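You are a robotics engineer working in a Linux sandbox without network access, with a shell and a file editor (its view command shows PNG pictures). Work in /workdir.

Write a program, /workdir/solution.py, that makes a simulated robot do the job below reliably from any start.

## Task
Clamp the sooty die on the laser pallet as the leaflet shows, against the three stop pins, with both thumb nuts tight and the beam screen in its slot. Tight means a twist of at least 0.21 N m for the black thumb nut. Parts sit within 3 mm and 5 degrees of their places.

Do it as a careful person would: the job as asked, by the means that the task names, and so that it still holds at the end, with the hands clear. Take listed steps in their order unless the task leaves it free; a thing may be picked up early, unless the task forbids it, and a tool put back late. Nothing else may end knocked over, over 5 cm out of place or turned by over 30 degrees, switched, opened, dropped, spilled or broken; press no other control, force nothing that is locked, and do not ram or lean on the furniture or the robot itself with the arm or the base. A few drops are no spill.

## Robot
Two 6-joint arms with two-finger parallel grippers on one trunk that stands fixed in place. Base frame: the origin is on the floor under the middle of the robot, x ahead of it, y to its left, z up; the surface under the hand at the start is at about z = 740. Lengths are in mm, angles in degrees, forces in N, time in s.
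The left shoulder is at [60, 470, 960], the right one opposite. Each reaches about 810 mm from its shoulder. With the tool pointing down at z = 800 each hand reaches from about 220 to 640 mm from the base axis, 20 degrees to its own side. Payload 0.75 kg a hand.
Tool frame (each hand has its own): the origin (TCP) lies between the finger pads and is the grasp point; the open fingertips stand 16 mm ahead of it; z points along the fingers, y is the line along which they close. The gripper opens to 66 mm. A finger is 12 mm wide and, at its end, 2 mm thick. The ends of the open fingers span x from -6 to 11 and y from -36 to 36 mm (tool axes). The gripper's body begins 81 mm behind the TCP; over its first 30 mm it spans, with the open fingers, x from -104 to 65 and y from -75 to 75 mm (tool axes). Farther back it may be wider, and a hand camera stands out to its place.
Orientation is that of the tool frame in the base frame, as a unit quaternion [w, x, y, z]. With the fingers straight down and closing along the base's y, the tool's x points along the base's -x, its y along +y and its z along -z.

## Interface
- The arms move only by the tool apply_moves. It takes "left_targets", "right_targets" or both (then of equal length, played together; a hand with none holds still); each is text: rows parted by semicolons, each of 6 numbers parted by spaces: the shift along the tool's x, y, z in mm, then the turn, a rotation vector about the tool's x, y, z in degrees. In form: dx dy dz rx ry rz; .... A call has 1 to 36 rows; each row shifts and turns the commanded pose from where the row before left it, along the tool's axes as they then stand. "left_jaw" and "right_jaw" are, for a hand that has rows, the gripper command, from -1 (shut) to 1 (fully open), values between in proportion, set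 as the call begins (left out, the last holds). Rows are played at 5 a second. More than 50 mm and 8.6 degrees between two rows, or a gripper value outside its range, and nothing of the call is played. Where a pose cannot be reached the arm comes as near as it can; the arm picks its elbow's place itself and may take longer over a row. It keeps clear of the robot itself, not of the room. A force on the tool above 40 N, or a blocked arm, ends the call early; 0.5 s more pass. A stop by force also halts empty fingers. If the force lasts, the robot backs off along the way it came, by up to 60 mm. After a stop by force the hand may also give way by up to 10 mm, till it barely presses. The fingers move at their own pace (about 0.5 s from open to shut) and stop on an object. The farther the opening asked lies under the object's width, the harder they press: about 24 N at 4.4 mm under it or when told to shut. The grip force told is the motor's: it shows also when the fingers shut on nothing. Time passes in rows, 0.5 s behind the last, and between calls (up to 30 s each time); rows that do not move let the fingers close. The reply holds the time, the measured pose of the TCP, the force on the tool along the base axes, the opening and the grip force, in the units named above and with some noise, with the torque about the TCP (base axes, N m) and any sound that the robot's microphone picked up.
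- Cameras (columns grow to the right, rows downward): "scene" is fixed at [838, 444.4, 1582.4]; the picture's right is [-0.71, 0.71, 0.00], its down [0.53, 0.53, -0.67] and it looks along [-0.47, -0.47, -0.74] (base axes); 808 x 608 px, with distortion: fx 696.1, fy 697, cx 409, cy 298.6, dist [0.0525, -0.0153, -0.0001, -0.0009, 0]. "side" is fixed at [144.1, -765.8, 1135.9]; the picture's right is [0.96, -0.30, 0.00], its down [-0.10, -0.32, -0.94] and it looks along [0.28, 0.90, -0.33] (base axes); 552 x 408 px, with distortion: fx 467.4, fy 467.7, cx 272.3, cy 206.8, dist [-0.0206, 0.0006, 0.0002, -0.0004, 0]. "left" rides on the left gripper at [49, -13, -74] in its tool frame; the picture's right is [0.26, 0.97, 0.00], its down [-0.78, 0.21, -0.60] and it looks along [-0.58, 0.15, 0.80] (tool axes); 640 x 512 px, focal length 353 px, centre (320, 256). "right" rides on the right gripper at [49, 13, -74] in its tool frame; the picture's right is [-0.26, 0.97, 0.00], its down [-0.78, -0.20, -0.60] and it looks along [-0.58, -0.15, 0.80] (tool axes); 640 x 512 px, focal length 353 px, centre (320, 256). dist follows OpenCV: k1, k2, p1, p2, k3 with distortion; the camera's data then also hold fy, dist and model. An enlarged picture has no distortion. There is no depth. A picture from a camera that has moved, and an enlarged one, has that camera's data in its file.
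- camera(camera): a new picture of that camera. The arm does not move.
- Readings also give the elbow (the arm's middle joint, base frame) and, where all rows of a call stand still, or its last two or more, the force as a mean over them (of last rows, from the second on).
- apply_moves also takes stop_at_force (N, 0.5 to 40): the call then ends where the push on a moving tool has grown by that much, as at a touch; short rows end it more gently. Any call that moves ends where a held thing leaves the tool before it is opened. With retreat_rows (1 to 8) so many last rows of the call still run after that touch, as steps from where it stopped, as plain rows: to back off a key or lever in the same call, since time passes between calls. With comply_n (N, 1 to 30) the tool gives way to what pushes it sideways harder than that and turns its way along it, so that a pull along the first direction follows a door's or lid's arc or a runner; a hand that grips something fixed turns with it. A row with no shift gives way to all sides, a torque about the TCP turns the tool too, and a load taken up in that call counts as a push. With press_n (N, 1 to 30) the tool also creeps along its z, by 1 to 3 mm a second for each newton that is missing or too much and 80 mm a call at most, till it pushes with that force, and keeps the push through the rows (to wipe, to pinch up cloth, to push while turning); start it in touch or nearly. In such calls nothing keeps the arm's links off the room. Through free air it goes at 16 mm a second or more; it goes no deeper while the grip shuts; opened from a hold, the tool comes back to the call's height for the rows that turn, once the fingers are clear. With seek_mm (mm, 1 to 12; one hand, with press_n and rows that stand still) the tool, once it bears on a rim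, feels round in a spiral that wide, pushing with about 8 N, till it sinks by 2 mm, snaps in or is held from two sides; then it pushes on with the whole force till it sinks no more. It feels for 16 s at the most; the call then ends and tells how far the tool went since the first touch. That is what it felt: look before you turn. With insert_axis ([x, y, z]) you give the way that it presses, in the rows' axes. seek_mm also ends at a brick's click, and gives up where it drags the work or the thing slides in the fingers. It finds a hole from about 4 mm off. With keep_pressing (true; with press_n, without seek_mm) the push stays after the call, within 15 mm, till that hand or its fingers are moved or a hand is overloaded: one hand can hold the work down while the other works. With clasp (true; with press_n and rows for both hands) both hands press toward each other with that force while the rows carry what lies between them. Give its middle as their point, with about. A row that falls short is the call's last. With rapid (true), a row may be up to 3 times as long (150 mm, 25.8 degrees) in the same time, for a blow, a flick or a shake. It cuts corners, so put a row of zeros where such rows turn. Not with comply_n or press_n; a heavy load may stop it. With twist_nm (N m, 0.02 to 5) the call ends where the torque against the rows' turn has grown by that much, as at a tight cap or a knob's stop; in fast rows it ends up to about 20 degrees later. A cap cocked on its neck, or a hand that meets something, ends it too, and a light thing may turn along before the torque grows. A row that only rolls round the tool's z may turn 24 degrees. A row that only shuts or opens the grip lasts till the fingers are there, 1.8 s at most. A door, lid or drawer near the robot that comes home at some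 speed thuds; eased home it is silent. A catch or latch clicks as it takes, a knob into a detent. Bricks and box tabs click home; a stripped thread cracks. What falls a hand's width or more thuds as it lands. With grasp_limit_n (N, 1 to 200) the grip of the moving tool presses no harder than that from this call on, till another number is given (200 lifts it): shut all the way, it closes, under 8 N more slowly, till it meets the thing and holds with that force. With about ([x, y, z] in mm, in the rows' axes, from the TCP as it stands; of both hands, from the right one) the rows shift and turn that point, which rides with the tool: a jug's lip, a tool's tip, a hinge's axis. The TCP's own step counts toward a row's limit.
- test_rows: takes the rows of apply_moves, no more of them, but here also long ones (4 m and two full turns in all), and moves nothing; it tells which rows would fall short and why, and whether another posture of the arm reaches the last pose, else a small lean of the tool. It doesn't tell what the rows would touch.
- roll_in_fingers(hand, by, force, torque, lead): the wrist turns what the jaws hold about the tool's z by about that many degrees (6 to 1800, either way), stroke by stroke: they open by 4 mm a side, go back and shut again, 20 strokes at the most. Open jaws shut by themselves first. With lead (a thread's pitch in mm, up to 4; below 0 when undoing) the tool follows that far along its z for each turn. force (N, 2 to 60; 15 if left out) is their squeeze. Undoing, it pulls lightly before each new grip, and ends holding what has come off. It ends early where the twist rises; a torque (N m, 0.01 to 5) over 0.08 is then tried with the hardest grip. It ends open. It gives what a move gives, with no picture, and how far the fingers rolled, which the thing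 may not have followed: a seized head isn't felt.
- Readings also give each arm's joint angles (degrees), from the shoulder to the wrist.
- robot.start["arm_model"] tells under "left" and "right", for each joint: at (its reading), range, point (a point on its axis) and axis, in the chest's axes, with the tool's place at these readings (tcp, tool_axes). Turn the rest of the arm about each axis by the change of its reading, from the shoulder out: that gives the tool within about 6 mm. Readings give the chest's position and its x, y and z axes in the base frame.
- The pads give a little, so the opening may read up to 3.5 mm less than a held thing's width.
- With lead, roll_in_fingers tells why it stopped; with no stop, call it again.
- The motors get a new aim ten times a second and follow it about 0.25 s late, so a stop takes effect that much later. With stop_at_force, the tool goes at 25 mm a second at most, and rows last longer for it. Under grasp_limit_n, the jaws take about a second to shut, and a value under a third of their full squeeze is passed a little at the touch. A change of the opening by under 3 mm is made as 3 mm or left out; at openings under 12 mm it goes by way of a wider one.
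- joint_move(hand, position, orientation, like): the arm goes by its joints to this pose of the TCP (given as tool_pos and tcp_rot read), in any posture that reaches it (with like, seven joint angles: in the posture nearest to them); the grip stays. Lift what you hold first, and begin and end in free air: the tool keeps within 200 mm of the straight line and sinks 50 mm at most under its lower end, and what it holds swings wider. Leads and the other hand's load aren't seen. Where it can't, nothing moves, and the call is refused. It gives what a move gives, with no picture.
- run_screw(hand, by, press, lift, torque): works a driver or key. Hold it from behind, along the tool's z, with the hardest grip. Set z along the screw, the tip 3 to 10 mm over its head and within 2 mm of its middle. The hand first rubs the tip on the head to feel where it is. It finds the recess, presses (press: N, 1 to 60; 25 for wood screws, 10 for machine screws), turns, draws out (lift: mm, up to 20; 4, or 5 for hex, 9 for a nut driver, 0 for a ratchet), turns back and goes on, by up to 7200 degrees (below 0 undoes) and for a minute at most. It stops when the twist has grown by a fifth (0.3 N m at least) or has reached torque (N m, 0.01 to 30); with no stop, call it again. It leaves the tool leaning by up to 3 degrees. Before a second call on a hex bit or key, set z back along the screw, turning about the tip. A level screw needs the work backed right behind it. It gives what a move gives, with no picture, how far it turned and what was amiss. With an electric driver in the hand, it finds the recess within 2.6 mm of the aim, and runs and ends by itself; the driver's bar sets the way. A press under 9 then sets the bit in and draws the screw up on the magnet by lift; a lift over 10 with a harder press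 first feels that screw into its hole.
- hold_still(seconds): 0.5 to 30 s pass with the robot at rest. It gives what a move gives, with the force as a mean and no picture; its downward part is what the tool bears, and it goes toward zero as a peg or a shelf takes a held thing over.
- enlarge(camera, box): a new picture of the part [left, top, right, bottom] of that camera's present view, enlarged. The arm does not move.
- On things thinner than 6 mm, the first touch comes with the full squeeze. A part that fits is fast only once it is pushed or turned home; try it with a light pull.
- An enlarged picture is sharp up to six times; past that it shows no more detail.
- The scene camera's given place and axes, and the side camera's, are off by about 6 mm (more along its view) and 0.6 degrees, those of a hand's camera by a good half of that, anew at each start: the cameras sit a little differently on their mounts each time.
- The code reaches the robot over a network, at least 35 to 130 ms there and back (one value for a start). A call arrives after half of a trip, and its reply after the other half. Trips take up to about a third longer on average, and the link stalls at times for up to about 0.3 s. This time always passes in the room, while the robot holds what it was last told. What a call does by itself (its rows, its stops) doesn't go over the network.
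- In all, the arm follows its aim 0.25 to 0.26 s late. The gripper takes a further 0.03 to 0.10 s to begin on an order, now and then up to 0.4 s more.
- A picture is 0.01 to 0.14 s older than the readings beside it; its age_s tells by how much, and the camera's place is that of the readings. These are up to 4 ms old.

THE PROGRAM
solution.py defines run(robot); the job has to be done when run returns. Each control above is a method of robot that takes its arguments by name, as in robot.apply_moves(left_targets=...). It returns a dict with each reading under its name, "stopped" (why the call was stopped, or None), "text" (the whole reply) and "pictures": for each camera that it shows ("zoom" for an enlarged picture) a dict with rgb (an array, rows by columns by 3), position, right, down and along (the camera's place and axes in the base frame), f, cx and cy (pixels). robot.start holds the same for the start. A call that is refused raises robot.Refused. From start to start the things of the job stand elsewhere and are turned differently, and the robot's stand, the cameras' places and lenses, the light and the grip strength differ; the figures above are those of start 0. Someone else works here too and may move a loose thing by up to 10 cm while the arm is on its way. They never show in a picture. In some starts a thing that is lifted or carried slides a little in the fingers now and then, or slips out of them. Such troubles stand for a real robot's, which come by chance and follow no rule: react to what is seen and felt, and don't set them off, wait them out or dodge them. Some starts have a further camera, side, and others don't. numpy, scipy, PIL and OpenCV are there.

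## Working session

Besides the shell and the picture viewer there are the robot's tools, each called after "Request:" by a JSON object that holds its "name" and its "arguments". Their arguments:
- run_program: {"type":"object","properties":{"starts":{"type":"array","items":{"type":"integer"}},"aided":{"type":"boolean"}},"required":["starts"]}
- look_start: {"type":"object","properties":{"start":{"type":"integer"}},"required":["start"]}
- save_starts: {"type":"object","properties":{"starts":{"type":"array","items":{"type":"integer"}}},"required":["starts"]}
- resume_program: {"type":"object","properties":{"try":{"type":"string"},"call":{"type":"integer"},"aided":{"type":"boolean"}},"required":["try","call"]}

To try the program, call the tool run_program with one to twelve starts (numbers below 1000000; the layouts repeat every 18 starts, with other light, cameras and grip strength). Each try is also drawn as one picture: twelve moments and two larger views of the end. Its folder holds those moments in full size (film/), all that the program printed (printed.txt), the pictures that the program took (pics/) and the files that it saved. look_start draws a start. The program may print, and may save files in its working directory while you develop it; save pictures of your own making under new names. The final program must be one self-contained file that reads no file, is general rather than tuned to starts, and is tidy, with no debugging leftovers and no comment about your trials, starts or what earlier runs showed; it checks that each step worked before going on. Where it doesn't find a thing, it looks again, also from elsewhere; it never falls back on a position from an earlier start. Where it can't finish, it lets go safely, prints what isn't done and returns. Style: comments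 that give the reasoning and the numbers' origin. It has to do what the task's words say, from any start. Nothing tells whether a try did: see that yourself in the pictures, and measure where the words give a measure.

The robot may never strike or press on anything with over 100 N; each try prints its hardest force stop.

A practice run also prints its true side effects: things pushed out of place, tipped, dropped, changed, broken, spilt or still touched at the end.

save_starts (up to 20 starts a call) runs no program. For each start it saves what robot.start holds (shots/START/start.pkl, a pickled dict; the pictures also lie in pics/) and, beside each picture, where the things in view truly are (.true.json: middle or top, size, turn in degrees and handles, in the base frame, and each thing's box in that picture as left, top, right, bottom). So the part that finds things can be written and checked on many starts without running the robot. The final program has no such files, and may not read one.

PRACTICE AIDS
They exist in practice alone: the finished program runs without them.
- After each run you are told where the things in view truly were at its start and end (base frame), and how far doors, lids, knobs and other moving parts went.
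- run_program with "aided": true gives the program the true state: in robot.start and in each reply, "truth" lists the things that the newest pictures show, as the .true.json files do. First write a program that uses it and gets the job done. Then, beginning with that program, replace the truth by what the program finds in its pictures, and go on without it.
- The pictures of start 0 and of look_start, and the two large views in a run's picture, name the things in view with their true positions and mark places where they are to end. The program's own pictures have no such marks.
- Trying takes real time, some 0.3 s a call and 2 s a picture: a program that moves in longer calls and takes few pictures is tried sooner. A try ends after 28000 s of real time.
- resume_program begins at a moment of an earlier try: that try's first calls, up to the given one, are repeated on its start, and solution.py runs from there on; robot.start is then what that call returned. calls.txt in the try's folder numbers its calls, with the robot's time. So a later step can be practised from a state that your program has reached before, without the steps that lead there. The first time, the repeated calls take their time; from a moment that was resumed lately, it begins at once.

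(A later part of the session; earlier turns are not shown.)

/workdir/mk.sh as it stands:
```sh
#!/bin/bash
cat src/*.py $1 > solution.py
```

```bash
cd /workdir; cat src/70_work.py src/80_job.py
```

```text
# ---------------------------------------------------------------------------
# Handling parts. Each step is measured in the hand's own pictures, against the
# part or the pallet, so that the arm's model has to be right only over centimetres.
# ---------------------------------------------------------------------------

PINCH = np.array([PAD, 0, 12])      # amid the pads, in the tool's frame
# Where to aim, in turn, if a part catches on a rim: the holes take it from about 1 mm off.
NUDGES = [(0, 0), (0, 0), (0.7, 0), (-0.7, 0), (0, 0.7), (0, -0.7)]
TWIST = 0.30        # N m: the task's 0.21 and a margin for the reading; the pads slip at about 0.55


class Worker(Hand):
    def measure(self, part, doubt, pivot=None):
        """Fit a part to an enlarged picture of where it is thought to be. Gives fit and picture."""
        zoom = self.look(part.place[:3, 3], 2 * norm(part.kind.half) + 18)
        fit = locate([zoom], part.kind.shape, part.place, doubt, self.hiding(part), pivot)
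        note("measure", part.kind.name, fit.share, fit.count, step_between(part.place, fit.pose), fit.pose[:3, 3])
        snap(part.kind.name, zoom, [(part.kind.shape, fit.pose)], self.hiding(part))
        return fit, zoom

    def hiding(self, part=None):
        return self.site.covers(self, part) + [(FIXTURE, np.eye(4))]

    def over(self, T):
        """A pose over T at which the hand can open wide, higher than a post that was moved there."""
        heights, points = self.site.heights(self), apply(T, self.cloud())
        rise = max(45, 38 - points[:, 2].min())
        while heights.gap(points + rise * UP, 9) < 6 and rise < 150:
            rise += 5
        return shift(z=rise) @ T

    def roomy_opening(self, T, part, width):
        """The widest of some openings at which the fingers have room at T."""
        heights = self.site.heights(self, part)
        for opening in np.minimum(width + np.array([20, 14]), FULL_OPENING):
            wide, narrow = (heights.gap(apply(T, finger_points(o)), 3) for o in (opening, width + PLAY))
            if wide > min(narrow, 3) - 0.3:
                return opening
        return width + PLAY

    def holding(self, width):
        """The pads give, so the opening reads up to 3.5 mm less than the width between them."""
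        return max(width - 5, 2.5) < self.opening < width + 2

    def find_again(self, part, expected, view=None):
        """The part's pose as this hand sees it, alike to the expected one. With a wide view, it
        may also turn out to lie the other way round."""
        kind = part.kind
        fit, zoom = self.measure(part, (3, 3, 2, 2, 2, 4) if view else (1.5, 1.5, 1.5, 1.5, 1.5, 2))
        if view and not part.holder:
            other = confirm(view, zoom, kind, [part.pose], self.hiding(part))
            fit = other if other.merit > 1.15 * fit.merit and other.good else fit
        if not fit.good:
            if not part.holder:
                self.site.lose(part)
            raise Trouble(f"the {kind.name} is not where it was")
        T = kind.nearest_alike(kind.levelled(fit.pose), expected)
        if not part.holder:
            part.seen_at(fit.pose)
            if any(np.greater(kind.difference(expected, T), (4, 7))):
                raise Trouble(f"the {kind.name} lies otherwise than thought")
        return T

    def pick(self, part, grasp, expected):
        self.travel(self.over(expected @ grasp.tool), FULL_OPENING)
        seen = self.find_again(part, expected, self.take_view())
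        T = seen @ grasp.tool
        opening = self.roomy_opening(T, part, grasp.width)
        self.glide(shift(z=32) @ T, 15, opening=opening)
        self.settle(shift(z=32) @ T, PINCH, 1.5, 3, 1.5, 3)
        self.glide(T, 7)
        # Someone may have moved it meanwhile; and from here it is seen against the fingers.
        seen = self.find_again(part, seen)
        self.settle(seen @ grasp.tool, PINCH, 1.0, 1.2, 1.5, 4)
        self.grip(0)
        note("shut", self.opening, self.force)
        if not self.holding(grasp.width):
            self.grip(opening)
            raise Trouble(f"the fingers did not get the {part.kind.name}")
        if part.holder:
            part.holder.let_go()
        self.part, self.hold, self.width, part.holder = part, inv(self.tool) @ seen, grasp.width, self
        self.load = WEIGHTS.get(part.kind, 0.0)
        # Slowly out of a ring, the rails or a hole.
        self.glide(shift(z=24) @ self.tool, 6, rest=False, learn=False)

    def check_hold(self):
        """See how the part sits in the fingers: it can slide along the pads and swing between them."""
        part = self.part
        if part.kind is SCREEN:
            self.site.other(self).witness(part)
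        # This camera sees the screen edge on, so it tells only what the other can't.
        doubts = ([(0.1, 1.5, 0.1, 2, 0.1, 2)] if part.kind is SCREEN
                  else [(2.5, 1.5, 2.5, 2, 4, 2), (6, 1.5, 8, 3, 20, 3)])
        for doubt in doubts:
            fit, _ = self.measure(part, doubt, self.tool @ shift(*PINCH))
            if fit.good:
                self.hold = inv(self.tool) @ fit.pose
                return
        if part.kind is not SCREEN:
            raise Trouble(f"the {part.kind.name} is not seen in the fingers")

    def witness(self, part):
        """Look at the face of the screen, which the other hand holds or has set down."""
        if self.parked:
            self.look_from(part.place[:3, 3] * (1, 1, 0.5), 230, 35, facing=-20 * -self.sign)
        self.take_view(PALLET)
        for doubt in ((3, 1.5, 3, 2, 3, 2), (8, 2, 8, 2, 12, 2)):
            fit, _ = self.measure(part, doubt)
            if fit.good:
                if part.holder:
                    part.holder.hold = inv(part.holder.tool) @ fit.pose
                return fit
        raise Trouble("the beam screen is not seen from the other hand")

    def lower(self, seat, S):
        """Lower the part to S in steps so small that catching on a rim does no harm. Tells if it got there."""
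        T, lead = S @ inv(self.hold), apply(self.hold @ inv(S) @ seat.pose, seat.lead)
        aside, z, bottom = seat.aside, seat.entry + 3.0, apply(seat.pose, seat.lead)[2]
        self.glide(shift(*aside, z) @ T, 8)
        self.settle(shift(*aside, z) @ T, lead, 0.5 if seat.entry else 1.5, 1.5, 0.6, 6)
        while z > -4:
            z -= 3.5 if 5 < z < seat.entry - 4 else 2
            if any(aside) and z < 3:
                aside = (0, 0)
                self.settle(shift(z=2.5) @ T, lead, 0.35, 1.2, 0.5, 5)
            self.follow([self.joints_for(shift(*aside, z) @ T)], rest=False, learn=False)
            height = apply(self.tool, lead)[2] - bottom
            note("down", z, apply(self.tool, lead) - apply(T, lead), self.force)
            # In free air the arm trails by 3 mm at most; 5.5 mm press with about 3 N.
            if height - z > 5.5 or height < 0.3 and z < 0:
                break
        return height < 1.5

    def let_go(self):
        """Open, and go straight up."""
        part = self.part
        opening = self.roomy_opening(self.tool, part, self.width)
        part.pose, part.holder, self.part, self.load = part.place, None, None, 0.0
        self.follow([self.q], learn=False)
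        self.grip(opening)
        T = self.tool
        self.glide(shift(z=24) @ T, 6, rest=False, learn=False)
        self.glide(self.over(T), 12)

    def set_down(self, seat, S):
        part, kind, site = self.part, self.part.kind, self.site
        target = PALLET if seat in SEATS else FIXTURE
        self.travel(shift(z=seat.entry + 18) @ S @ inv(self.hold))
        for nudge in NUDGES:
            if not self.take_view(target).calibrated and seat in SEATS:
                raise Trouble(f"the {self.side} camera does not make out the pallet")
            self.check_hold()
            if norm(step_between(S, kind.nearest_alike(part.place, S))[3:]) > 4:
                # It has swung in the fingers: the hand has to stand otherwise, if there is room for that.
                grasp = Grasp(inv(self.hold), self.width)
                cost, poses = reach_costs(self, site.heights(self, part), kind, seat.pose, [grasp])
                if np.isinf(cost[0]):
                    raise Trouble(f"the {kind.name} has slid in the fingers")
                S = poses[0]
                self.travel(shift(z=seat.entry + 18) @ S @ inv(self.hold))
                continue
            S = kind.nearest_alike(S, part.place)
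            if self.lower(seat, shift(*nudge) @ S):
                break
            self.glide(shift(z=seat.entry + 18) @ S @ inv(self.hold), 8)
        else:
            raise Trouble(f"{seat} does not go in")
        self.let_go()
        part.pose = S
        self.grip(FULL_OPENING)
        if kind is SCREEN:
            fit = site.other(self).witness(part)
        else:
            self.take_view(target)
            fit, _ = self.measure(part, (1.5, 1.5, 2.5, 2.5, 2.5, 3))
        if not fit.good:
            site.lose(part)
            raise Trouble(f"the {kind.name} is not where it was set down")
        site.record(part, fit.pose)
        note("PLACED", kind.name, part.seat, step_between(seat.pose, kind.nearest_alike(fit.pose, seat.pose)))
        # The pallet is not fastened, and creeps by fractions of a millimetre when it is worked on.
        for hand in site.hands:
            hand.spread[6:8, 6:8] += 0.3 ** 2 * np.eye(2)

    def carry_out(self, move):
        note("MOVE", self.side, move.part.kind.name, move.cost, move.seat, move.start[:3, 3], self.joints_for(move.start @ move.grasp.tool), self.joints_for(move.end @ move.grasp.tool))
        other = self.site.other(self)
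        if not other.part:
            other.park()
        if not self.part:
            self.pick(move.part, move.grasp, move.start)
        other.park()
        if move.seat:
            self.set_down(move.seat, move.end)
        else:
            self.travel(move.end @ inv(self.hold))
            self.take_view()
            self.check_hold()
            self.settle(move.end @ inv(self.hold), PINCH, 1.5, 2, 1.5, 3)
            other.park()

    def recover(self):
        """After a trouble: note a part that is gone from the fingers, and get a known command."""
        if self.part and not self.holding(self.width):
            self.site.lose(self.part)
            self.part.holder, self.part, self.load = None, None, 0.0
        if not self.aim_known:
            self.parked = False
            self.park()

    def sweep(self, nut):
        """The longest turn that this hand can give a nut in one stroke, as tool poses round its middle."""
        heights, best = self.site.heights(self, nut), []
        home = shift(*nut.pose[:2, 3], NUT_HOME)
        for lean in (0, 10, 20, 30, 40):
            # Clockwise from above, in rows of 7.5 degrees; the tips reach just under the rim's middle.
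            tools = np.array([pose(pointing_down(self.outward(home[:3, 3]) + a, lean), (0, 0, lean / 12 - 0.5))
                              @ shift(-PAD, 0, -16) for a in np.arange(120, -121, -7.5)])
            free = (strain(self.joints_for(home @ tools)) < 1.2) & (room_costs(heights, home @ tools, 36) < 2.5)
            for is_free, run in itertools.groupby(range(len(tools)), key=lambda k: free[k]):
                run = tools[list(run)]
                if is_free and len(run) > len(best) + 1:
                    best = run
        return best

    def tighten(self, nut, sweep):
        """Run the nut down in strokes till two in a row end at the twist, the second almost at once."""
        self.site.other(self).park()
        self.travel(self.over(shift(*nut.pose[:3, 3]) @ sweep[len(sweep) // 2]), FULL_OPENING)
        self.take_view(PALLET)
        self.grip(44)
        stroke, was_stopped, idle = 7.5 * (len(sweep) - 1), False, 0
        at, rise = len(sweep) // 2, self.tool[2, 3] - (shift(*nut.pose[:3, 3]) @ sweep[0])[2, 3]
        # The thread takes 6.4 turns; a hand that slips on the rim needs more.
        for _ in range(int(11 * 360 / stroke) + 4):
            middle = shift(*nut.pose[:3, 3])
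            self.follow([self.joints_for(shift(z=rise) @ middle @ T) for T in sweep[at::-1]])
            fit, _ = self.measure(nut, (1, 1, 2.5, 1.5, 1.5, 1))
            if fit.good:
                middle = shift(*fit.pose[:3, 3])
                nut.pose = shift(*nut.pose[:2, 3], fit.pose[2, 3])
            down = nut.pose[2, 3] < NUT_HOME + 1
            self.glide(middle @ sweep[0], 8)
            self.settle(middle @ sweep[0], PINCH, 1.2, 1.2, 1.5, 3)
            self.grip(0)
            if not self.holding(29.5):
                self.grip(44)
                raise Trouble("the fingers did not get the thumb nut")
            start, sink = self.tool, np.linspace(0, stroke / 360 * THREAD_PITCH, len(sweep))
            try:
                self.follow([self.joints_for(shift(z=-z) @ middle @ T) for z, T in zip(sink[1:], sweep[1:])],
                            rest=False, learn=False, twist_nm=TWIST)
                at, rise, stopped = len(sweep) - 1, 0, False
            except Trouble:
                stopped = True
            turned = -wrap(heading(self.tool[:3, 1]) - heading(start[:3, 1]) + 120) + 120
            note("stroke", turned, nut.pose[2, 3], self.reply["stopped"], self.force, self.reply[self.side + "_torque"], self.opening, apply(self.tool, PINCH))
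            twisted = stopped and "torque grew" in self.reply["stopped"]
            self.grip(44)
            nut.pose = shift(z=-turned / 360 * THREAD_PITCH * (not down)) @ nut.pose
            if stopped:
                at, rise = int(np.clip(round(turned / 7.5), 0, len(sweep) - 1)), 30
                self.glide(shift(z=rise) @ self.tool, 8, learn=False)
                self.reset_aim()
            if down and twisted and was_stopped and turned < 30:
                return True
            was_stopped = twisted
        return False
# ---------------------------------------------------------------------------
# The job.
# ---------------------------------------------------------------------------

SMALL, LARGE = (PIN, BAR, POST, NUT), (STRAP, SCREEN, DIE)
# The kit board keeps the small parts to the pallet's left and the large ones to its right.
USUAL_SPOTS = [((-130, 50), (NUT,)), ((-90, 190), SMALL), ((-50, 330), SMALL), ((60, 330), SMALL),
               ((60, 200), SMALL), ((-160, -20), (NUT,)), ((-165, 140), (NUT,)),
               ((-100, -130), LARGE), ((-10, -250), LARGE), ((-100, -250), LARGE)]
EVERYWHERE = [(x, y) for y in range(420, -381, -115) for x in (-160, -40, 80)]


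class Job:
    def __init__(self, robot):
        self.site = Site()
        self.hands = self.site.hands = [Worker(robot, side, self.site) for side in ("left", "right")]
        self.tight = []

    def get_ready(self):
        left, right = self.hands
        for hand in self.hands:
            # The hands start high over the table, so they can go straight apart.
            hand.follow(list(np.linspace(hand.q, hand.parking, 12)[1:]), learn=False)
            hand.reset_aim()
            hand.parked = True
        views = left.get_ready()
        left.park()
        right.base = left.stand()
        views += right.get_ready()
        # Each hand's first and last view look out over the pallet.
        T = find_leaflet([view for k, view in enumerate(views) if k % 4 in (0, 3) and view.calibrated])
        note("leaflet", None if T is None else step_between(np.eye(4), T))
        if T is not None:
            self.site.leaflet = [(LEAFLET, T)]

    def look_for(self, spot, kinds, thorough=False, roll=0):
        """Look at a spot of the table with the nearer hand, and note the missing parts seen there."""
        site, point = self.site, np.r_[spot[:2], -15.0]
        if not any(map(site.lacks, kinds)):
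            return
        free = [hand for hand in self.hands if not hand.part]
        hand = min(free, key=lambda hand: norm(point - apply(hand.stand(), hand.shoulder)))
        site.other(hand).park()
        hand.look_from(point, 270, 15, roll)
        view = hand.take_view()
        note("LOOK", hand.side, spot, [k.name for k in kinds if site.lacks(k)])
        snap("wide", view, site.loose())
        for kind in filter(site.lacks, kinds):
            # The pallet's holes and reflections look like parts, which lie there only after a drop.
            known = site.loose() + site.leaflet + ([] if thorough else [(PALLET, np.eye(4))])
            guesses = suggest(view.without(known), kind, point, 170)[:5]
            seats = [(1, [seat.pose]) for seat in site.empty_seats() if thorough and seat.kind is kind]
            for score, poses in seats + guesses:
                middle = poses[0][:3, 3]
                taken = any(norm(middle - T[:3, 3]) < 14 for _, T in site.loose())
                if score < (0.3 if thorough else 0.42) or taken or not in_full_view(view, kind, poses[0]):
                    continue
                zoom = hand.look(middle, 2 * norm(kind.half) + 26)
                fit = (locate([zoom], kind.shape, poses[0], (2, 2, 4, 4, 4, 4), hand.hiding()) if score == 1
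                       else confirm(view, zoom, kind, poses, hand.hiding()))
                note("candidate", kind.name, score, fit.share, fit.count, fit.pose[:3, 3], fit.pose[:3, 2])
                if fit.share > 0.3: snap("cand", zoom, [(kind.shape, fit.pose)], hand.hiding())
                if fit.good and fit.count > 100:
                    site.record(Part(kind), fit.pose)
                if not site.lacks(kind):
                    break

    def find_missing(self, needed):
        """Search till all parts are found: where they were, where they belong, then everywhere."""
        site, kinds = self.site, SMALL + LARGE
        # A thing that someone moves goes up to 100 mm.
        ring = [np.zeros(3)] + [rot_z(a) @ (85, 0, 0) for a in range(0, 360, 60)]
        looks = [(clue + step, kinds, True) for step in ring for clue in site.clues]
        looks += USUAL_SPOTS + [(spot, kinds, True, 50) for spot, kinds in USUAL_SPOTS]
        looks += [(spot, kinds, True, roll) for roll in (0, -50) for spot in EVERYWHERE]
        for look in looks:
            try:
                self.look_for(*look)
            except Trouble as trouble:
                self.recover(trouble)
        site.clues = []
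        if site.lacks(needed):
            raise Hopeless(f"a {needed.name} is nowhere to be found")

    def recover(self, trouble):
        print("Trouble:", trouble)
        note("TROUBLE", trouble)
        for hand in self.hands:
            try:
                hand.recover()
            except Trouble as more:
                print("Trouble:", more)

    def fill(self, seat):
        troubles = 0
        for _ in range(16):
            try:
                self.find_missing(seat.kind)
                if seat not in self.site.empty_seats():
                    return
                move = next_move(self.site, seat, min(troubles, 3))
                if move is None:
                    raise Hopeless(f"no hand can bring {seat}")
                move.hand.carry_out(move)
            except Trouble as trouble:
                troubles += 1
                self.recover(trouble)
        raise Hopeless(f"{seat} keeps going wrong")

    def tighten(self, nut):
        for _ in range(3):
            try:
                hand, sweep = max(((hand, hand.sweep(nut)) for hand in self.hands), key=lambda pair: len(pair[1]))
                note("SWEEP", hand.side, len(sweep))
                if len(sweep) > 4 and hand.tighten(nut, sweep):
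                    self.tight.append(nut)
                    return
            except Trouble as trouble:
                self.recover(trouble)

    def work(self):
        self.get_ready()
        for seat in SEATS:
            if seat.kind is SCREEN:
                for nut in [part for part in self.site.parts if part.kind is NUT]:
                    self.tighten(nut)
            self.fill(seat)

    def leave(self):
        """Set down what a hand still holds, and take both hands away."""
        for hand in self.hands:
            for _ in range(3):
                try:
                    move = plan(self.site, hand.part, None, True, 1) if hand.part else None
                    if move:
                        move.hand.carry_out(move)
                    hand.park()
                    break
                except Trouble as trouble:
                    self.recover(trouble)

    def report(self):
        undone = [f"{seat} is not in place" for seat in self.site.empty_seats()]
        undone += ["a thumb nut is not tight"] * (2 - len(self.tight))
        print("Not done: " + "; ".join(undone) if undone else "Done: all parts seen in place, both nuts tight.")


def run(robot):
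    job = Job(robot)
    try:
        job.work()
    except (Hopeless, Trouble) as reason:
        print("Giving up:", reason)
        note("GIVE UP", reason)
    job.leave()
    job.report()
```

```bash
cd /workdir; ./mk.sh; python -c "import solution"; ls runs | tail -5
```

```text
013_start2
013_start23
013_start4
013_start7
013_start8
```

Request:
{"name": "run_program", "arguments": {"starts": [0,5]}}

```text
start 0: the program ran to its end; ended at 987 s after 623 calls; force stops 0; side effects: none; picture: runs/014_start0/film.png
truly, at the start (base frame, mm): stop pin middle [491.0, 292.0, 771.0], turned -36.0 degrees; stop pin middle [424.0, 274.0, 771.0], turned -54.0 degrees; stop pin middle [462.0, 203.0, 771.0], turned -90.0 degrees; sooty die middle [399.0, -154.0, 761.0], turned 73.0 degrees; rest bar middle [454.0, 337.0, 762.0], turned -117.0 degrees; heel post middle [427.0, 237.0, 779.0], turned -55.0 degrees; strap clamp middle [310.0, -65.0, 766.0], turned -90.0 degrees; rest bar middle [355.0, 389.0, 750.0], turned 165.0 degrees; heel post middle [390.0, 359.0, 767.0], turned 8.0 degrees; strap clamp middle [310.0, -198.0, 766.0], turned -90.0 degrees; beam screen middle [472.0, -198.0, 787.0], turned -90.0 degrees; black thumb nut middle [274.0, 183.0, 759.0], turned -128.0 degrees; black thumb nut middle [325.0, 90.0, 759.0], turned -14.0 degrees; laser pallet middle [424.0, 30.0, 794.0], turned -90.0 degrees; cream kit board middle [382.0, 30.0, 754.0], turned -90.0 degrees
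truly, at the end (base frame, mm): stop pin middle [457.0, 54.0, 779.0], turned 56.0 degrees; stop pin middle [424.0, 81.0, 779.0], turned -28.0 degrees; stop pin middle [457.0, 6.0, 779.0], turned 70.0 degrees; sooty die middle [425.0, 31.0, 797.0], turned 90.0 degrees; rest bar middle [424.0, 54.0, 777.0], turned -89.0 degrees; heel post middle [424.0, 130.0, 787.0], turned 14.0 degrees; strap clamp middle [424.0, 102.0, 812.0], turned 90.0 degrees; rest bar middle [424.0, 6.0, 777.0], turned -90.0 degrees; heel post middle [425.0, -70.0, 787.0], turned -112.0 degrees; strap clamp middle [425.0, -42.0, 812.0], turned -90.0 degrees; beam screen middle [472.0, -198.0, 787.0], turned -90.0 degrees; black thumb nut middle [301.0, 71.0, 759.0], turned -127.0 degrees; black thumb nut middle [316.0, 20.0, 759.0], turned -19.0 degrees; blue t-shirt middle [593.0, -471.0, 786.0], its own corners (two of the hem, then the upper outer ends) [[636.0, -373.0, 742.0], [618.0, -405.0, 741.0], [554.0, -374.0, 771.0], [568.0, -375.0, 744.0]], the middle of its top edge [572.0, -529.0, 819.0], 12% lying open
Trouble: the rest bar lies otherwise than thought
Trouble: the rest bar lies otherwise than thought
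Trouble: the rest bar lies otherwise than thought
Trouble: the rest bar lies otherwise than thought
Trouble: the rest bar lies otherwise than thought
Trouble: the thumb nut is not where it was
Trouble: the left camera does not make out the pallet
Trouble: the left camera does not make out the pallet
Trouble: the left camera does not make out the pallet
Trouble: the left camera does not make out the pallet
Trouble: the left camera does not make out the pallet
Trouble: the left camera does not make out the pallet
Trouble: the left camera does not make out the pallet
Trouble: the left camera does not make out the pallet
Trouble: the left camera does not make out the pallet
Trouble: the left camera does not make out the pallet
Trouble: the left camera does not make out the pallet
Trouble: the left camera does not make out the pallet
Trouble: the left camera does not make out the pallet
Trouble: the left camera does not make out the pallet
Trouble: the left camera does not make out the pallet
Giving up: the thumb nut at (0, 70) on the pallet keeps going wrong
Not done: the thumb nut at (0, 70) on the pallet is not in place; the thumb nut at (0, -70) on the pallet is not in place; the beam screen at (52, 0) on the pallet is not in place; a thumb nut is not tight; a thumb nut is not tight

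start 5: the program ran to its end; ended at 1058 s after 732 calls; force stops 11, the hardest at 40 N; side effects: lp die is still touched; picture: runs/014_start5/film.png
truly, at the start (base frame, mm): stop pin middle [412.0, 391.0, 771.0], turned 115.0 degrees; stop pin middle [431.0, 329.0, 771.0], turned 105.0 degrees; stop pin middle [479.0, 248.0, 771.0], turned 59.0 degrees; sooty die middle [394.0, -148.0, 761.0], turned -90.0 degrees; rest bar middle [521.0, 335.0, 750.0], turned 145.0 degrees; heel post middle [440.0, 377.0, 779.0], turned -172.0 degrees; strap clamp middle [310.0, -15.0, 766.0], turned -90.0 degrees; rest bar middle [469.0, 427.0, 750.0], turned -26.0 degrees; heel post middle [378.0, 431.0, 767.0], turned -103.0 degrees; strap clamp middle [310.0, -148.0, 766.0], turned -90.0 degrees; beam screen middle [472.0, -148.0, 787.0], turned -90.0 degrees; black thumb nut middle [277.0, 194.0, 759.0], turned 42.0 degrees; black thumb nut middle [329.0, 116.0, 759.0], turned 25.0 degrees; laser pallet middle [424.0, 80.0, 794.0], turned -90.0 degrees; cream kit board middle [382.0, 80.0, 754.0], turned -90.0 degrees; pallet leaflet middle [672.0, -31.0, 873.0], turned -81.0 degrees
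truly, at the end (base frame, mm): stop pin middle [458.0, 104.0, 779.0], turned 126.0 degrees; stop pin middle [424.0, 130.0, 779.0], turned -168.0 degrees; stop pin middle [457.0, 55.0, 779.0], turned -137.0 degrees; sooty die middle [299.0, 343.0, 775.0], turned -90.0 degrees; rest bar middle [425.0, 103.0, 777.0], turned -89.0 degrees; heel post middle [440.0, 377.0, 779.0], turned -172.0 degrees; strap clamp middle [310.0, -15.0, 766.0], turned -90.0 degrees; rest bar middle [425.0, 55.0, 777.0], turned 90.0 degrees; heel post middle [378.0, 431.0, 767.0], turned -103.0 degrees; strap clamp middle [310.0, -148.0, 766.0], turned -90.0 degrees; beam screen middle [472.0, -148.0, 787.0], turned -90.0 degrees; black thumb nut middle [277.0, 194.0, 759.0], turned 42.0 degrees; black thumb nut middle [329.0, 116.0, 759.0], turned 25.0 degrees; cream kit board middle [382.0, 80.0, 754.0], turned -90.0 degrees; laser pallet middle [425.0, 79.0, 794.0], turned -90.0 degrees; blue t-shirt middle [593.0, -421.0, 786.0], its own corners (two of the hem, then the upper outer ends) [[636.0, -323.0, 742.0], [617.0, -355.0, 741.0], [553.0, -324.0, 771.0], [567.0, -325.0, 744.0]], the middle of its top edge [572.0, -480.0, 819.0], 12% lying open
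 at 40 N (the readings are from after the stop); the commanded pose is now the measured one
Trouble: the left arm was stopped: stopped in row 7 (left hand): the force on the tool passed its limit at 40 N (the readings are from after the stop); the commanded pose is now the measured one
Trouble: the left arm was stopped: stopped in row 7 (left hand): the force on the tool passed its limit at 40 N (the readings are from after the stop); the commanded pose is now the measured one
Trouble: the left arm was stopped: stopped in row 6 (left hand): the force on the tool passed its limit at 40 N (the readings are from after the stop); the commanded pose is now the measured one
Trouble: the left arm was stopped: stopped in row 8 (left hand): the force on the tool passed its limit at 40 N (the readings are from after the stop); the commanded pose is now the measured one
Trouble: the left arm was stopped: stopped in row 6 (left hand): the force on the tool passed its limit at 40 N (the readings are from after the stop); the commanded pose is now the measured one
Trouble: the left arm was stopped: stopped in row 8 (left hand): the force on the tool passed its limit at 40 N (the readings are from after the stop); the commanded pose is now the measured one
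Trouble: the left arm was stopped: stopped in row 7 (left hand): the force on the tool passed its limit at 40 N (the readings are from after the stop); the commanded pose is now the measured one
Trouble: the die is not seen in the fingers
Trouble: the die at (0, 0) on the pallet does not go in
Trouble: the die at (-124, 180) on the pallet does not go in
Trouble: the die is not seen in the fingers
Trouble: the die is not seen in the fingers
Trouble: the die is not seen in the fingers
Trouble: the die is not seen in the fingers
Giving up: the die at (0, 0) on the pallet keeps going wrong
Trouble: the die is not seen in the fingers
Trouble: the die is not seen in the fingers
Trouble: the die is not seen in the fingers
Not done: the die at (0, 0) on the pallet is not in place; the heel post at (0, 100) on the pallet is not in place; the heel post at (0, -100) on the pallet is not in place; the strap clamp at (0, 72) on the pallet is not in place; the strap clamp at (0, -72) on the pallet is not in place; the thumb nut at (0, 70) on the pallet is not in place; the thumb nut at (0, -70) on the pallet is not in place; the beam screen at (52, 0) on the pallet is not in place; a thumb nut is not tight; a thumb nut is not tight
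```

```bash
cd /workdir; ls runs/014_start0 | head -20; wc runs/014_start0/notes.txt; grep -E "MOVE|PLACED|TROUBLE|LOOK|leaflet|pallet|fingers|candidate" runs/014_start0/notes.txt | cut -c1-220 | head -120
```

```text
calls.txt
film
film.png
notes.txt
pics
printed.txt
s001_wide.jpg
s002_cand.jpg
s003_cand.jpg
s004_cand.jpg
s005_cand.jpg
s006_cand.jpg
s007_wide.jpg
s008_cand.jpg
s009_cand.jpg
s010_cand.jpg
s011_cand.jpg
s012_cand.jpg
s013_wide.jpg
s014_cand.jpg
  607  8755 47709 runs/014_start0/notes.txt
   19    2 fingers left 0.99 148 [ 2.19 -0.13 -5.42]
   26    6 pallet left 0.83 694 [-47.55 -15.52   1.46  -0.87  -0.21  -1.11]
   66   10 fingers right 0.96 143 [ 0.68 -0.67 -1.89]
   73   14 pallet right 0.90 904 [-0.28 -5.02  0.99 -0.15  0.23  0.02]
  109   20 leaflet [ 181.35 -109.41  -29.04   -0.01    0.12   14.77]
  123   21 LOOK left (-130, 50) ['thumb nut']
  126   23 candidate thumb nut 0.80 0.79 455 [-99.08  60.01 -12.04] [-0.  0.  1.]
  130   24 candidate thumb nut 0.53 0.34 106 [-232.84  -39.51  -17.41] [ 1.    0.   -0.04]
  134   26 candidate thumb nut 0.53 0.31 96 [-232.67  -56.92  -17.44] [ 1.    0.01 -0.03]
  138   28 candidate thumb nut 0.50 0.32 101 [-232.79  -11.46  -17.42] [ 1.    0.   -0.04]
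  142   29 candidate thumb nut 0.49 0.31 97 [-232.79   14.55  -17.4 ] [ 1.    0.   -0.04]
  147   30 LOOK left (-90, 190) ['stop pin', 'rest bar', 'heel post', 'thumb nut']
  149   31 candidate stop pin 0.65 0.95 324 [  0.26 244.12  -1.  ] [ 0. -0.  1.]
  151   31 candidate stop pin 0.54 0.95 259 [ 38.67 172.83  -1.34] [-0. -0.  1.]
  153   32 candidate stop pin 0.47 0.00 0 [ 58.06 164.73 -12.  ] [-0.95  0.31  0.  ]
  164   37 candidate heel post 0.59 0.85 409 [-33.94 329.23  -5.21] [0. 0. 1.]
  165   37 candidate heel post 0.57 0.84 373 [  3.24 207.03   6.59] [ 0. -0.  1.]
  169   39 candidate thumb nut 0.73 0.76 438 [-150.21  153.21  -11.44] [0. 0. 1.]
  173   39 LOOK left (-50, 330) ['stop pin', 'rest bar']
  176   41 candidate stop pin 0.58 0.93 292 [ 67.68 261.87  -1.29] [ 0. -0.  1.]
  180   42 candidate rest bar 0.70 0.98 234 [-68.96 359.12 -22.5 ] [-0.02 -0.    1.  ]
  185   42 LOOK left (60, 330) ['rest bar']
  188   43 candidate rest bar 0.72 0.76 141 [ 30.22 306.83 -10.58] [ 0.01 -0.01  1.  ]
  198   44 LOOK right (-100, -130) ['strap clamp', 'beam screen', 'die']
  202   46 candidate strap clamp 0.75 0.89 390 [-113.59  -94.62   -6.88] [0.01 0.   1.  ]
  212   50 candidate die 0.81 0.82 461 [ -24.81 -183.84  -11.63] [0.01 0.   1.  ]
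  217   51 LOOK right (-10, -250) ['strap clamp', 'beam screen']
  221   52 candidate beam screen 0.88 0.87 377 [  48.43 -228.46   15.12] [-0.   -0.01  1.  ]
  226   53 LOOK right (-100, -250) ['strap clamp']
  230   55 candidate strap clamp 0.77 0.91 396 [-113.3  -228.05   -6.82] [0.01 0.   1.  ]
  232   56 MOVE left stop pin 0.00 the stop pin at (32, 24) on the pallet [ 67.68 261.87  -1.  ] [21.87 36.54 89.92  1.01 52.65 20.59] [ 45.74  55.01  52.     1.45  71.7  134.31]
  312   60 PLACED stop pin the stop pin at (32, 24) on the pallet [ 0.57 -0.24  0.11  0.01 -0.24  0.  ]
  313   61 MOVE left stop pin 0.24 the stop pin at (32, -24) on the pallet [ 38.67 172.83  -1.  ] [30.82 44.59 74.99  6.44 68.21 27.26] [  51.27   56.33   50.19   -4.58   63.52 -148.03]
  392   66 PLACED stop pin the stop pin at (32, -24) on the pallet [ 0.66 -0.27  0.03  0.09 -0.09  0.  ]
  392   66 MOVE left stop pin 0.00 the stop pin at (0, 50) on the pallet [  0.26 244.12  -1.  ] [ 27.27  28.16 105.91   1.35  45.06  85.82] [ 46.33  45.68  70.28   1.44  62.93 134.9 ]
  462   70 PLACED stop pin the stop pin at (0, 50) on the pallet [ 0.16 -0.14  0.2  -0.03 -0.03  0.  ]
  463   71 MOVE left rest bar 1.95 the rest bar at (0, 24) on the pallet [ 30.22 306.83  -9.62] [ 17.22  23.62 117.36   3.91  28.13 -13.85] [52.68 44.61 73.01 -8.49 55.88 56.25]
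  533   74 PLACED rest bar the rest bar at (0, 24) on the pallet [-0.28 -0.13  0.25 -0.29  1.88  0.97]
  533   75 MOVE left rest bar 0.72 the rest bar at (0, -24) on the pallet [-68.96 359.12 -21.62] [  7.06  19.6  131.    20.23  31.2   64.49] [  55.     54.07   55.36   -8.13   63.61 -122.84]
  608   78 PLACED rest bar None [ 0.03 -0.39 -3.03  1.76 -1.98  0.09]
  608   79 MOVE left rest bar 1.22 the rest bar at (0, -24) on the pallet [  0.03 -24.39   2.47] [  55.11   54.19   55.13   -8.2    63.79 -122.67] [  55.08   53.82   55.25   -8.17   64.02 -122.84]
  678   82 PLACED rest bar None [-0.54 -0.49 -2.46  1.87 -3.25  0.17]
  678   82 MOVE left rest bar 1.80 the rest bar at (0, -24) on the pallet [ -0.54 -24.49   3.04] [ 58.85  51.82  62.06 -23.59  57.    69.03] [ 57.36  51.18  61.92 -18.87  56.67  65.37]
  693   83 TROUBLE the rest bar lies otherwise than thought
  693   83 MOVE right rest bar 2.12 the rest bar at (0, -24) on the pallet [  3.86 -22.97   1.59] [  57.05   55.83   52.7   -13.62   63.24 -118.23] [  55.89   57.57   47.57   -8.75   69.2  -121.2 ]
  714   85 TROUBLE the rest bar lies otherwise than thought
  714   85 MOVE left rest bar 1.44 the rest bar at (0, -24) on the pallet [ -0.8  -23.72   1.96] [ 54.92  51.93  59.88 -10.3   58.15  59.73] [54.28 55.35 51.86 -7.74 66.4  55.95]
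  736   86 TROUBLE the rest bar lies otherwise than thought
  736   87 MOVE left rest bar 0.97 the rest bar at (0, -24) on the pallet [  3.79 -24.18   3.45] [  50.8    57.49   47.67    3.95   70.77 -131.53] [54.28 55.42 51.73 -7.73 66.47 55.94]
  749   88 TROUBLE the rest bar lies otherwise than thought
  749   89 MOVE right rest bar 1.79 the rest bar at (0, -24) on the pallet [ -0.88 -24.47   3.58] [ 59.39  51.34  63.2  -25.27  53.19  72.79] [ 58.19  54.37  55.35 -19.15  60.91  66.47]
  766   91 TROUBLE the rest bar lies otherwise than thought
  766   91 MOVE right rest bar 1.66 the rest bar at (0, -24) on the pallet [  0.71 -23.82   8.67] [ 59.81  51.5   62.22 -24.49  55.26  72.09] [ 58.76  53.69  57.23 -19.38  60.02  67.49]
  852   95 PLACED rest bar the rest bar at (0, -24) on the pallet [-0.16  0.18  0.6   0.39  2.15 -0.4 ]
  852   95 MOVE right die 1.22 the die at (0, 0) on the pallet [ -24.81 -183.84  -11.18] [ 38.16  31.35 106.73  25.21  27.67 -55.87] [ 49.87  54.49  52.35  15.02  58.57 -46.19]
  971   99 PLACED die None [ 0.9  -1.07  0.22  0.17 -0.06 -0.43]
  971   99 MOVE left die 0.00 the die at (0, 0) on the pallet [ 1.47  1.3  25.22] [ 49.66  53.21  53.26   1.35  72.32 137.83] [ 49.81  53.22  53.28   1.35  72.28 138.41]
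 1084  105 PLACED die the die at (0, 0) on the pallet [ 0.49 -1.03  0.35  0.37 -0.02  0.03]
 1085  106 MOVE left heel post 0.00 the heel post at (0, 100) on the pallet [  3.24 207.03   6.5 ] [31.8  30.92 99.21  0.95 48.98 30.58] [ 42.28  38.93  82.1    1.36  57.88 110.83]
 1179  110 PLACED heel post the heel post at (0, 100) on the pallet [0.1  0.06 0.57 0.04 0.11 0.  ]
 1180  111 MOVE left heel post 2.00 the heel post at (0, -100) on the pallet [-33.94 329.23  -5.5 ] [ 33.25  18.88 134.64 -65.45  27.8  122.25] [ 50.24  56.76  52.48  25.18  48.21 -53.33]
 1263  115 PLACED heel post the heel post at (0, -100) on the pallet [ 0.49 -0.43  0.31  0.01 -0.08  0.  ]
 1264  115 MOVE left strap clamp 0.79 the strap clamp at (0, 72) on the pallet [-113.59  -94.62   -6.12] [ 63.42  54.34  57.06   5.75  58.66 -29.89] [ 47.48  45.47  64.94  -5.52  75.9  138.07]
 1338  119 PLACED strap clamp the strap clamp at (0, 72) on the pallet [-0.39 -0.02  0.43  0.12  0.06 -0.21]
 1338  119 MOVE right strap clamp 0.50 the strap clamp at (0, -72) on the pallet [-113.3  -228.05   -6.12] [ 46.83  23.79 116.5    0.65  39.52 136.53] [ 49.26  50.25  55.07   0.44  74.45 139.3 ]
 1429  123 PLACED strap clamp the strap clamp at (0, -72) on the pallet [ 0.16  0.45  0.32 -1.51  1.96  0.05]
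 1430  124 MOVE left thumb nut 0.00 the thumb nut at (0, 70) on the pallet [-99.08  60.01 -12.5 ] [54.5  37.52 91.68  1.02 49.93 53.25] [44.91 39.9  70.77  1.03 68.46 43.62]
 1452  126 TROUBLE the thumb nut is not where it was
 1457  127 LOOK left [-99.54  59.94   0.  ] ['thumb nut']
 1461  128 candidate thumb nut 1 0.14 64 [  0.7  -69.99  61.3 ] [-0.06 -0.01  1.  ]
 1463  128 candidate thumb nut 0.41 0.14 63 [-230.14  -37.98  -17.42] [1.   0.07 0.  ]
 1465  129 candidate thumb nut 0.40 0.20 86 [-230.62  -14.84  -17.46] [ 1.    0.01 -0.05]
 1470  129 LOOK left [-14.54  59.94   0.  ] ['thumb nut']
 1474  131 candidate thumb nut 1 0.11 55 [-1.09 71.03 52.17] [ 0.02 -0.03  1.  ]
 1476  131 candidate thumb nut 0.80 0.81 468 [-108.11   -9.75  -11.46] [0. 0. 1.]
 1477  132 MOVE left thumb nut 0.46 the thumb nut at (0, 70) on the pallet [-150.21  153.21  -12.5 ] [ 52.64  23.69 119.03   0.96  36.41  51.47] [44.93 39.88 70.79  1.01 68.46 43.65]
 1503  136 TROUBLE the left camera does not make out the pallet
 1503  136 MOVE left thumb nut 1.03 the thumb nut at (0, 70) on the pallet [-0.62 71.69 88.98] [44.68 37.17 70.04  1.26 71.83 73.4 ] [44.96 39.87 70.64  1.12 68.61 43.63]
 1508  137 TROUBLE the left camera does not make out the pallet
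 1508  137 MOVE left thumb nut 0.09 the thumb nut at (0, 70) on the pallet [ 0.39 70.53 90.18] [ 45.82  36.71  70.63   0.74  71.32 -95.31] [44.96 39.87 70.64  1.12 68.61 43.63]
 1512  137 TROUBLE the left camera does not make out the pallet
 1513  138 MOVE left thumb nut 2.02 the thumb nut at (0, 70) on the pallet [ 0.59 70.45 88.85] [44.88 37.99 68.57  1.12 72.56 43.61] [44.96 39.87 70.64  1.12 68.61 43.63]
 1517  138 TROUBLE the left camera does not make out the pallet
 1517  138 MOVE left thumb nut 2.22 the thumb nut at (0, 70) on the pallet [ 0.25 70.79 89.11] [44.88 37.87 68.73  1.12 72.51 43.61] [44.96 39.87 70.64  1.12 68.61 43.63]
 1521  139 TROUBLE the left camera does not make out the pallet
 1522  139 MOVE left thumb nut 0.65 the thumb nut at (0, 70) on the pallet [ 0.41 70.9  87.72] [44.72 37.69 69.34  1.22 72.03 63.42] [44.96 39.87 70.64  1.12 68.61 43.63]
 1526  139 TROUBLE the left camera does not make out the pallet
 1527  140 MOVE left thumb nut 2.28 the thumb nut at (0, 70) on the pallet [-0.01 71.22 89.1 ] [44.62 36.94 70.42  1.32 71.58 93.31] [44.96 39.87 70.64  1.12 68.61 43.63]
 1530  140 TROUBLE the left camera does not make out the pallet
 1531  140 MOVE left thumb nut 1.55 the thumb nut at (0, 70) on the pallet [ 0.47 70.74 89.12] [44.87 37.91 68.66  1.12 72.55 43.61] [44.96 39.87 70.64  1.12 68.61 43.63]
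 1535  140 TROUBLE the left camera does not make out the pallet
 1536  141 MOVE left thumb nut 1.25 the thumb nut at (0, 70) on the pallet [ 1.16 70.23 89.18] [44.85 38.09 68.32  1.12 72.7  43.61] [44.96 39.87 70.64  1.12 68.61 43.63]
 1540  141 TROUBLE the left camera does not make out the pallet
 1540  141 MOVE left thumb nut 2.72 the thumb nut at (0, 70) on the pallet [ 0.32 70.77 87.64] [44.88 37.98 68.83  1.12 72.31 43.63] [44.96 39.87 70.64  1.12 68.61 43.63]
 1544  141 TROUBLE the left camera does not make out the pallet
 1545  142 MOVE left thumb nut 1.26 the thumb nut at (0, 70) on the pallet [ 0.67 70.74 88.66] [44.85 37.97 68.64  1.12 72.5  43.61] [44.96 39.87 70.64  1.12 68.61 43.63]
 1549  142 TROUBLE the left camera does not make out the pallet
 1549  142 MOVE left thumb nut 2.72 the thumb nut at (0, 70) on the pallet [ 0.71 70.88 89.2 ] [44.84 37.92 68.62  1.12 72.57 43.59] [44.96 39.87 70.64  1.12 68.61 43.63]
 1554  143 TROUBLE the left camera does not make out the pallet
 1554  143 MOVE left thumb nut 2.12 the thumb nut at (0, 70) on the pallet [ 0.63 70.37 87.02] [44.8  38.   68.92  1.17 72.17 53.56] [44.96 39.87 70.64  1.12 68.61 43.63]
 1558  143 TROUBLE the left camera does not make out the pallet
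 1558  143 MOVE left thumb nut 0.75 the thumb nut at (0, 70) on the pallet [ 0.53 70.58 86.62] [44.8  37.98 69.04  1.17 72.08 53.55] [44.96 39.87 70.64  1.12 68.61 43.63]
 1563  143 TROUBLE the left camera does not make out the pallet
 1563  144 MOVE left thumb nut 2.47 the thumb nut at (0, 70) on the pallet [-0.12 71.63 87.67] [44.84 37.78 69.18  1.12 72.15 43.58] [44.96 39.87 70.64  1.12 68.61 43.63]
 1567  144 TROUBLE the left camera does not make out the pallet
 1567  144 GIVE UP the thumb nut at (0, 70) on the pallet keeps going wrong
 1570  147 MOVE left thumb nut 6.37 the thumb nut at (-124, 40) on the pallet [ 0.59 70.7  89.34] [44.86 37.92 68.6   1.12 72.6  43.61] [58.47 37.92 90.68  1.14 50.49 57.14]
 1602  149 PLACED thumb nut None [0.23 1.27 0.6  0.1  0.57 0.  ]
```

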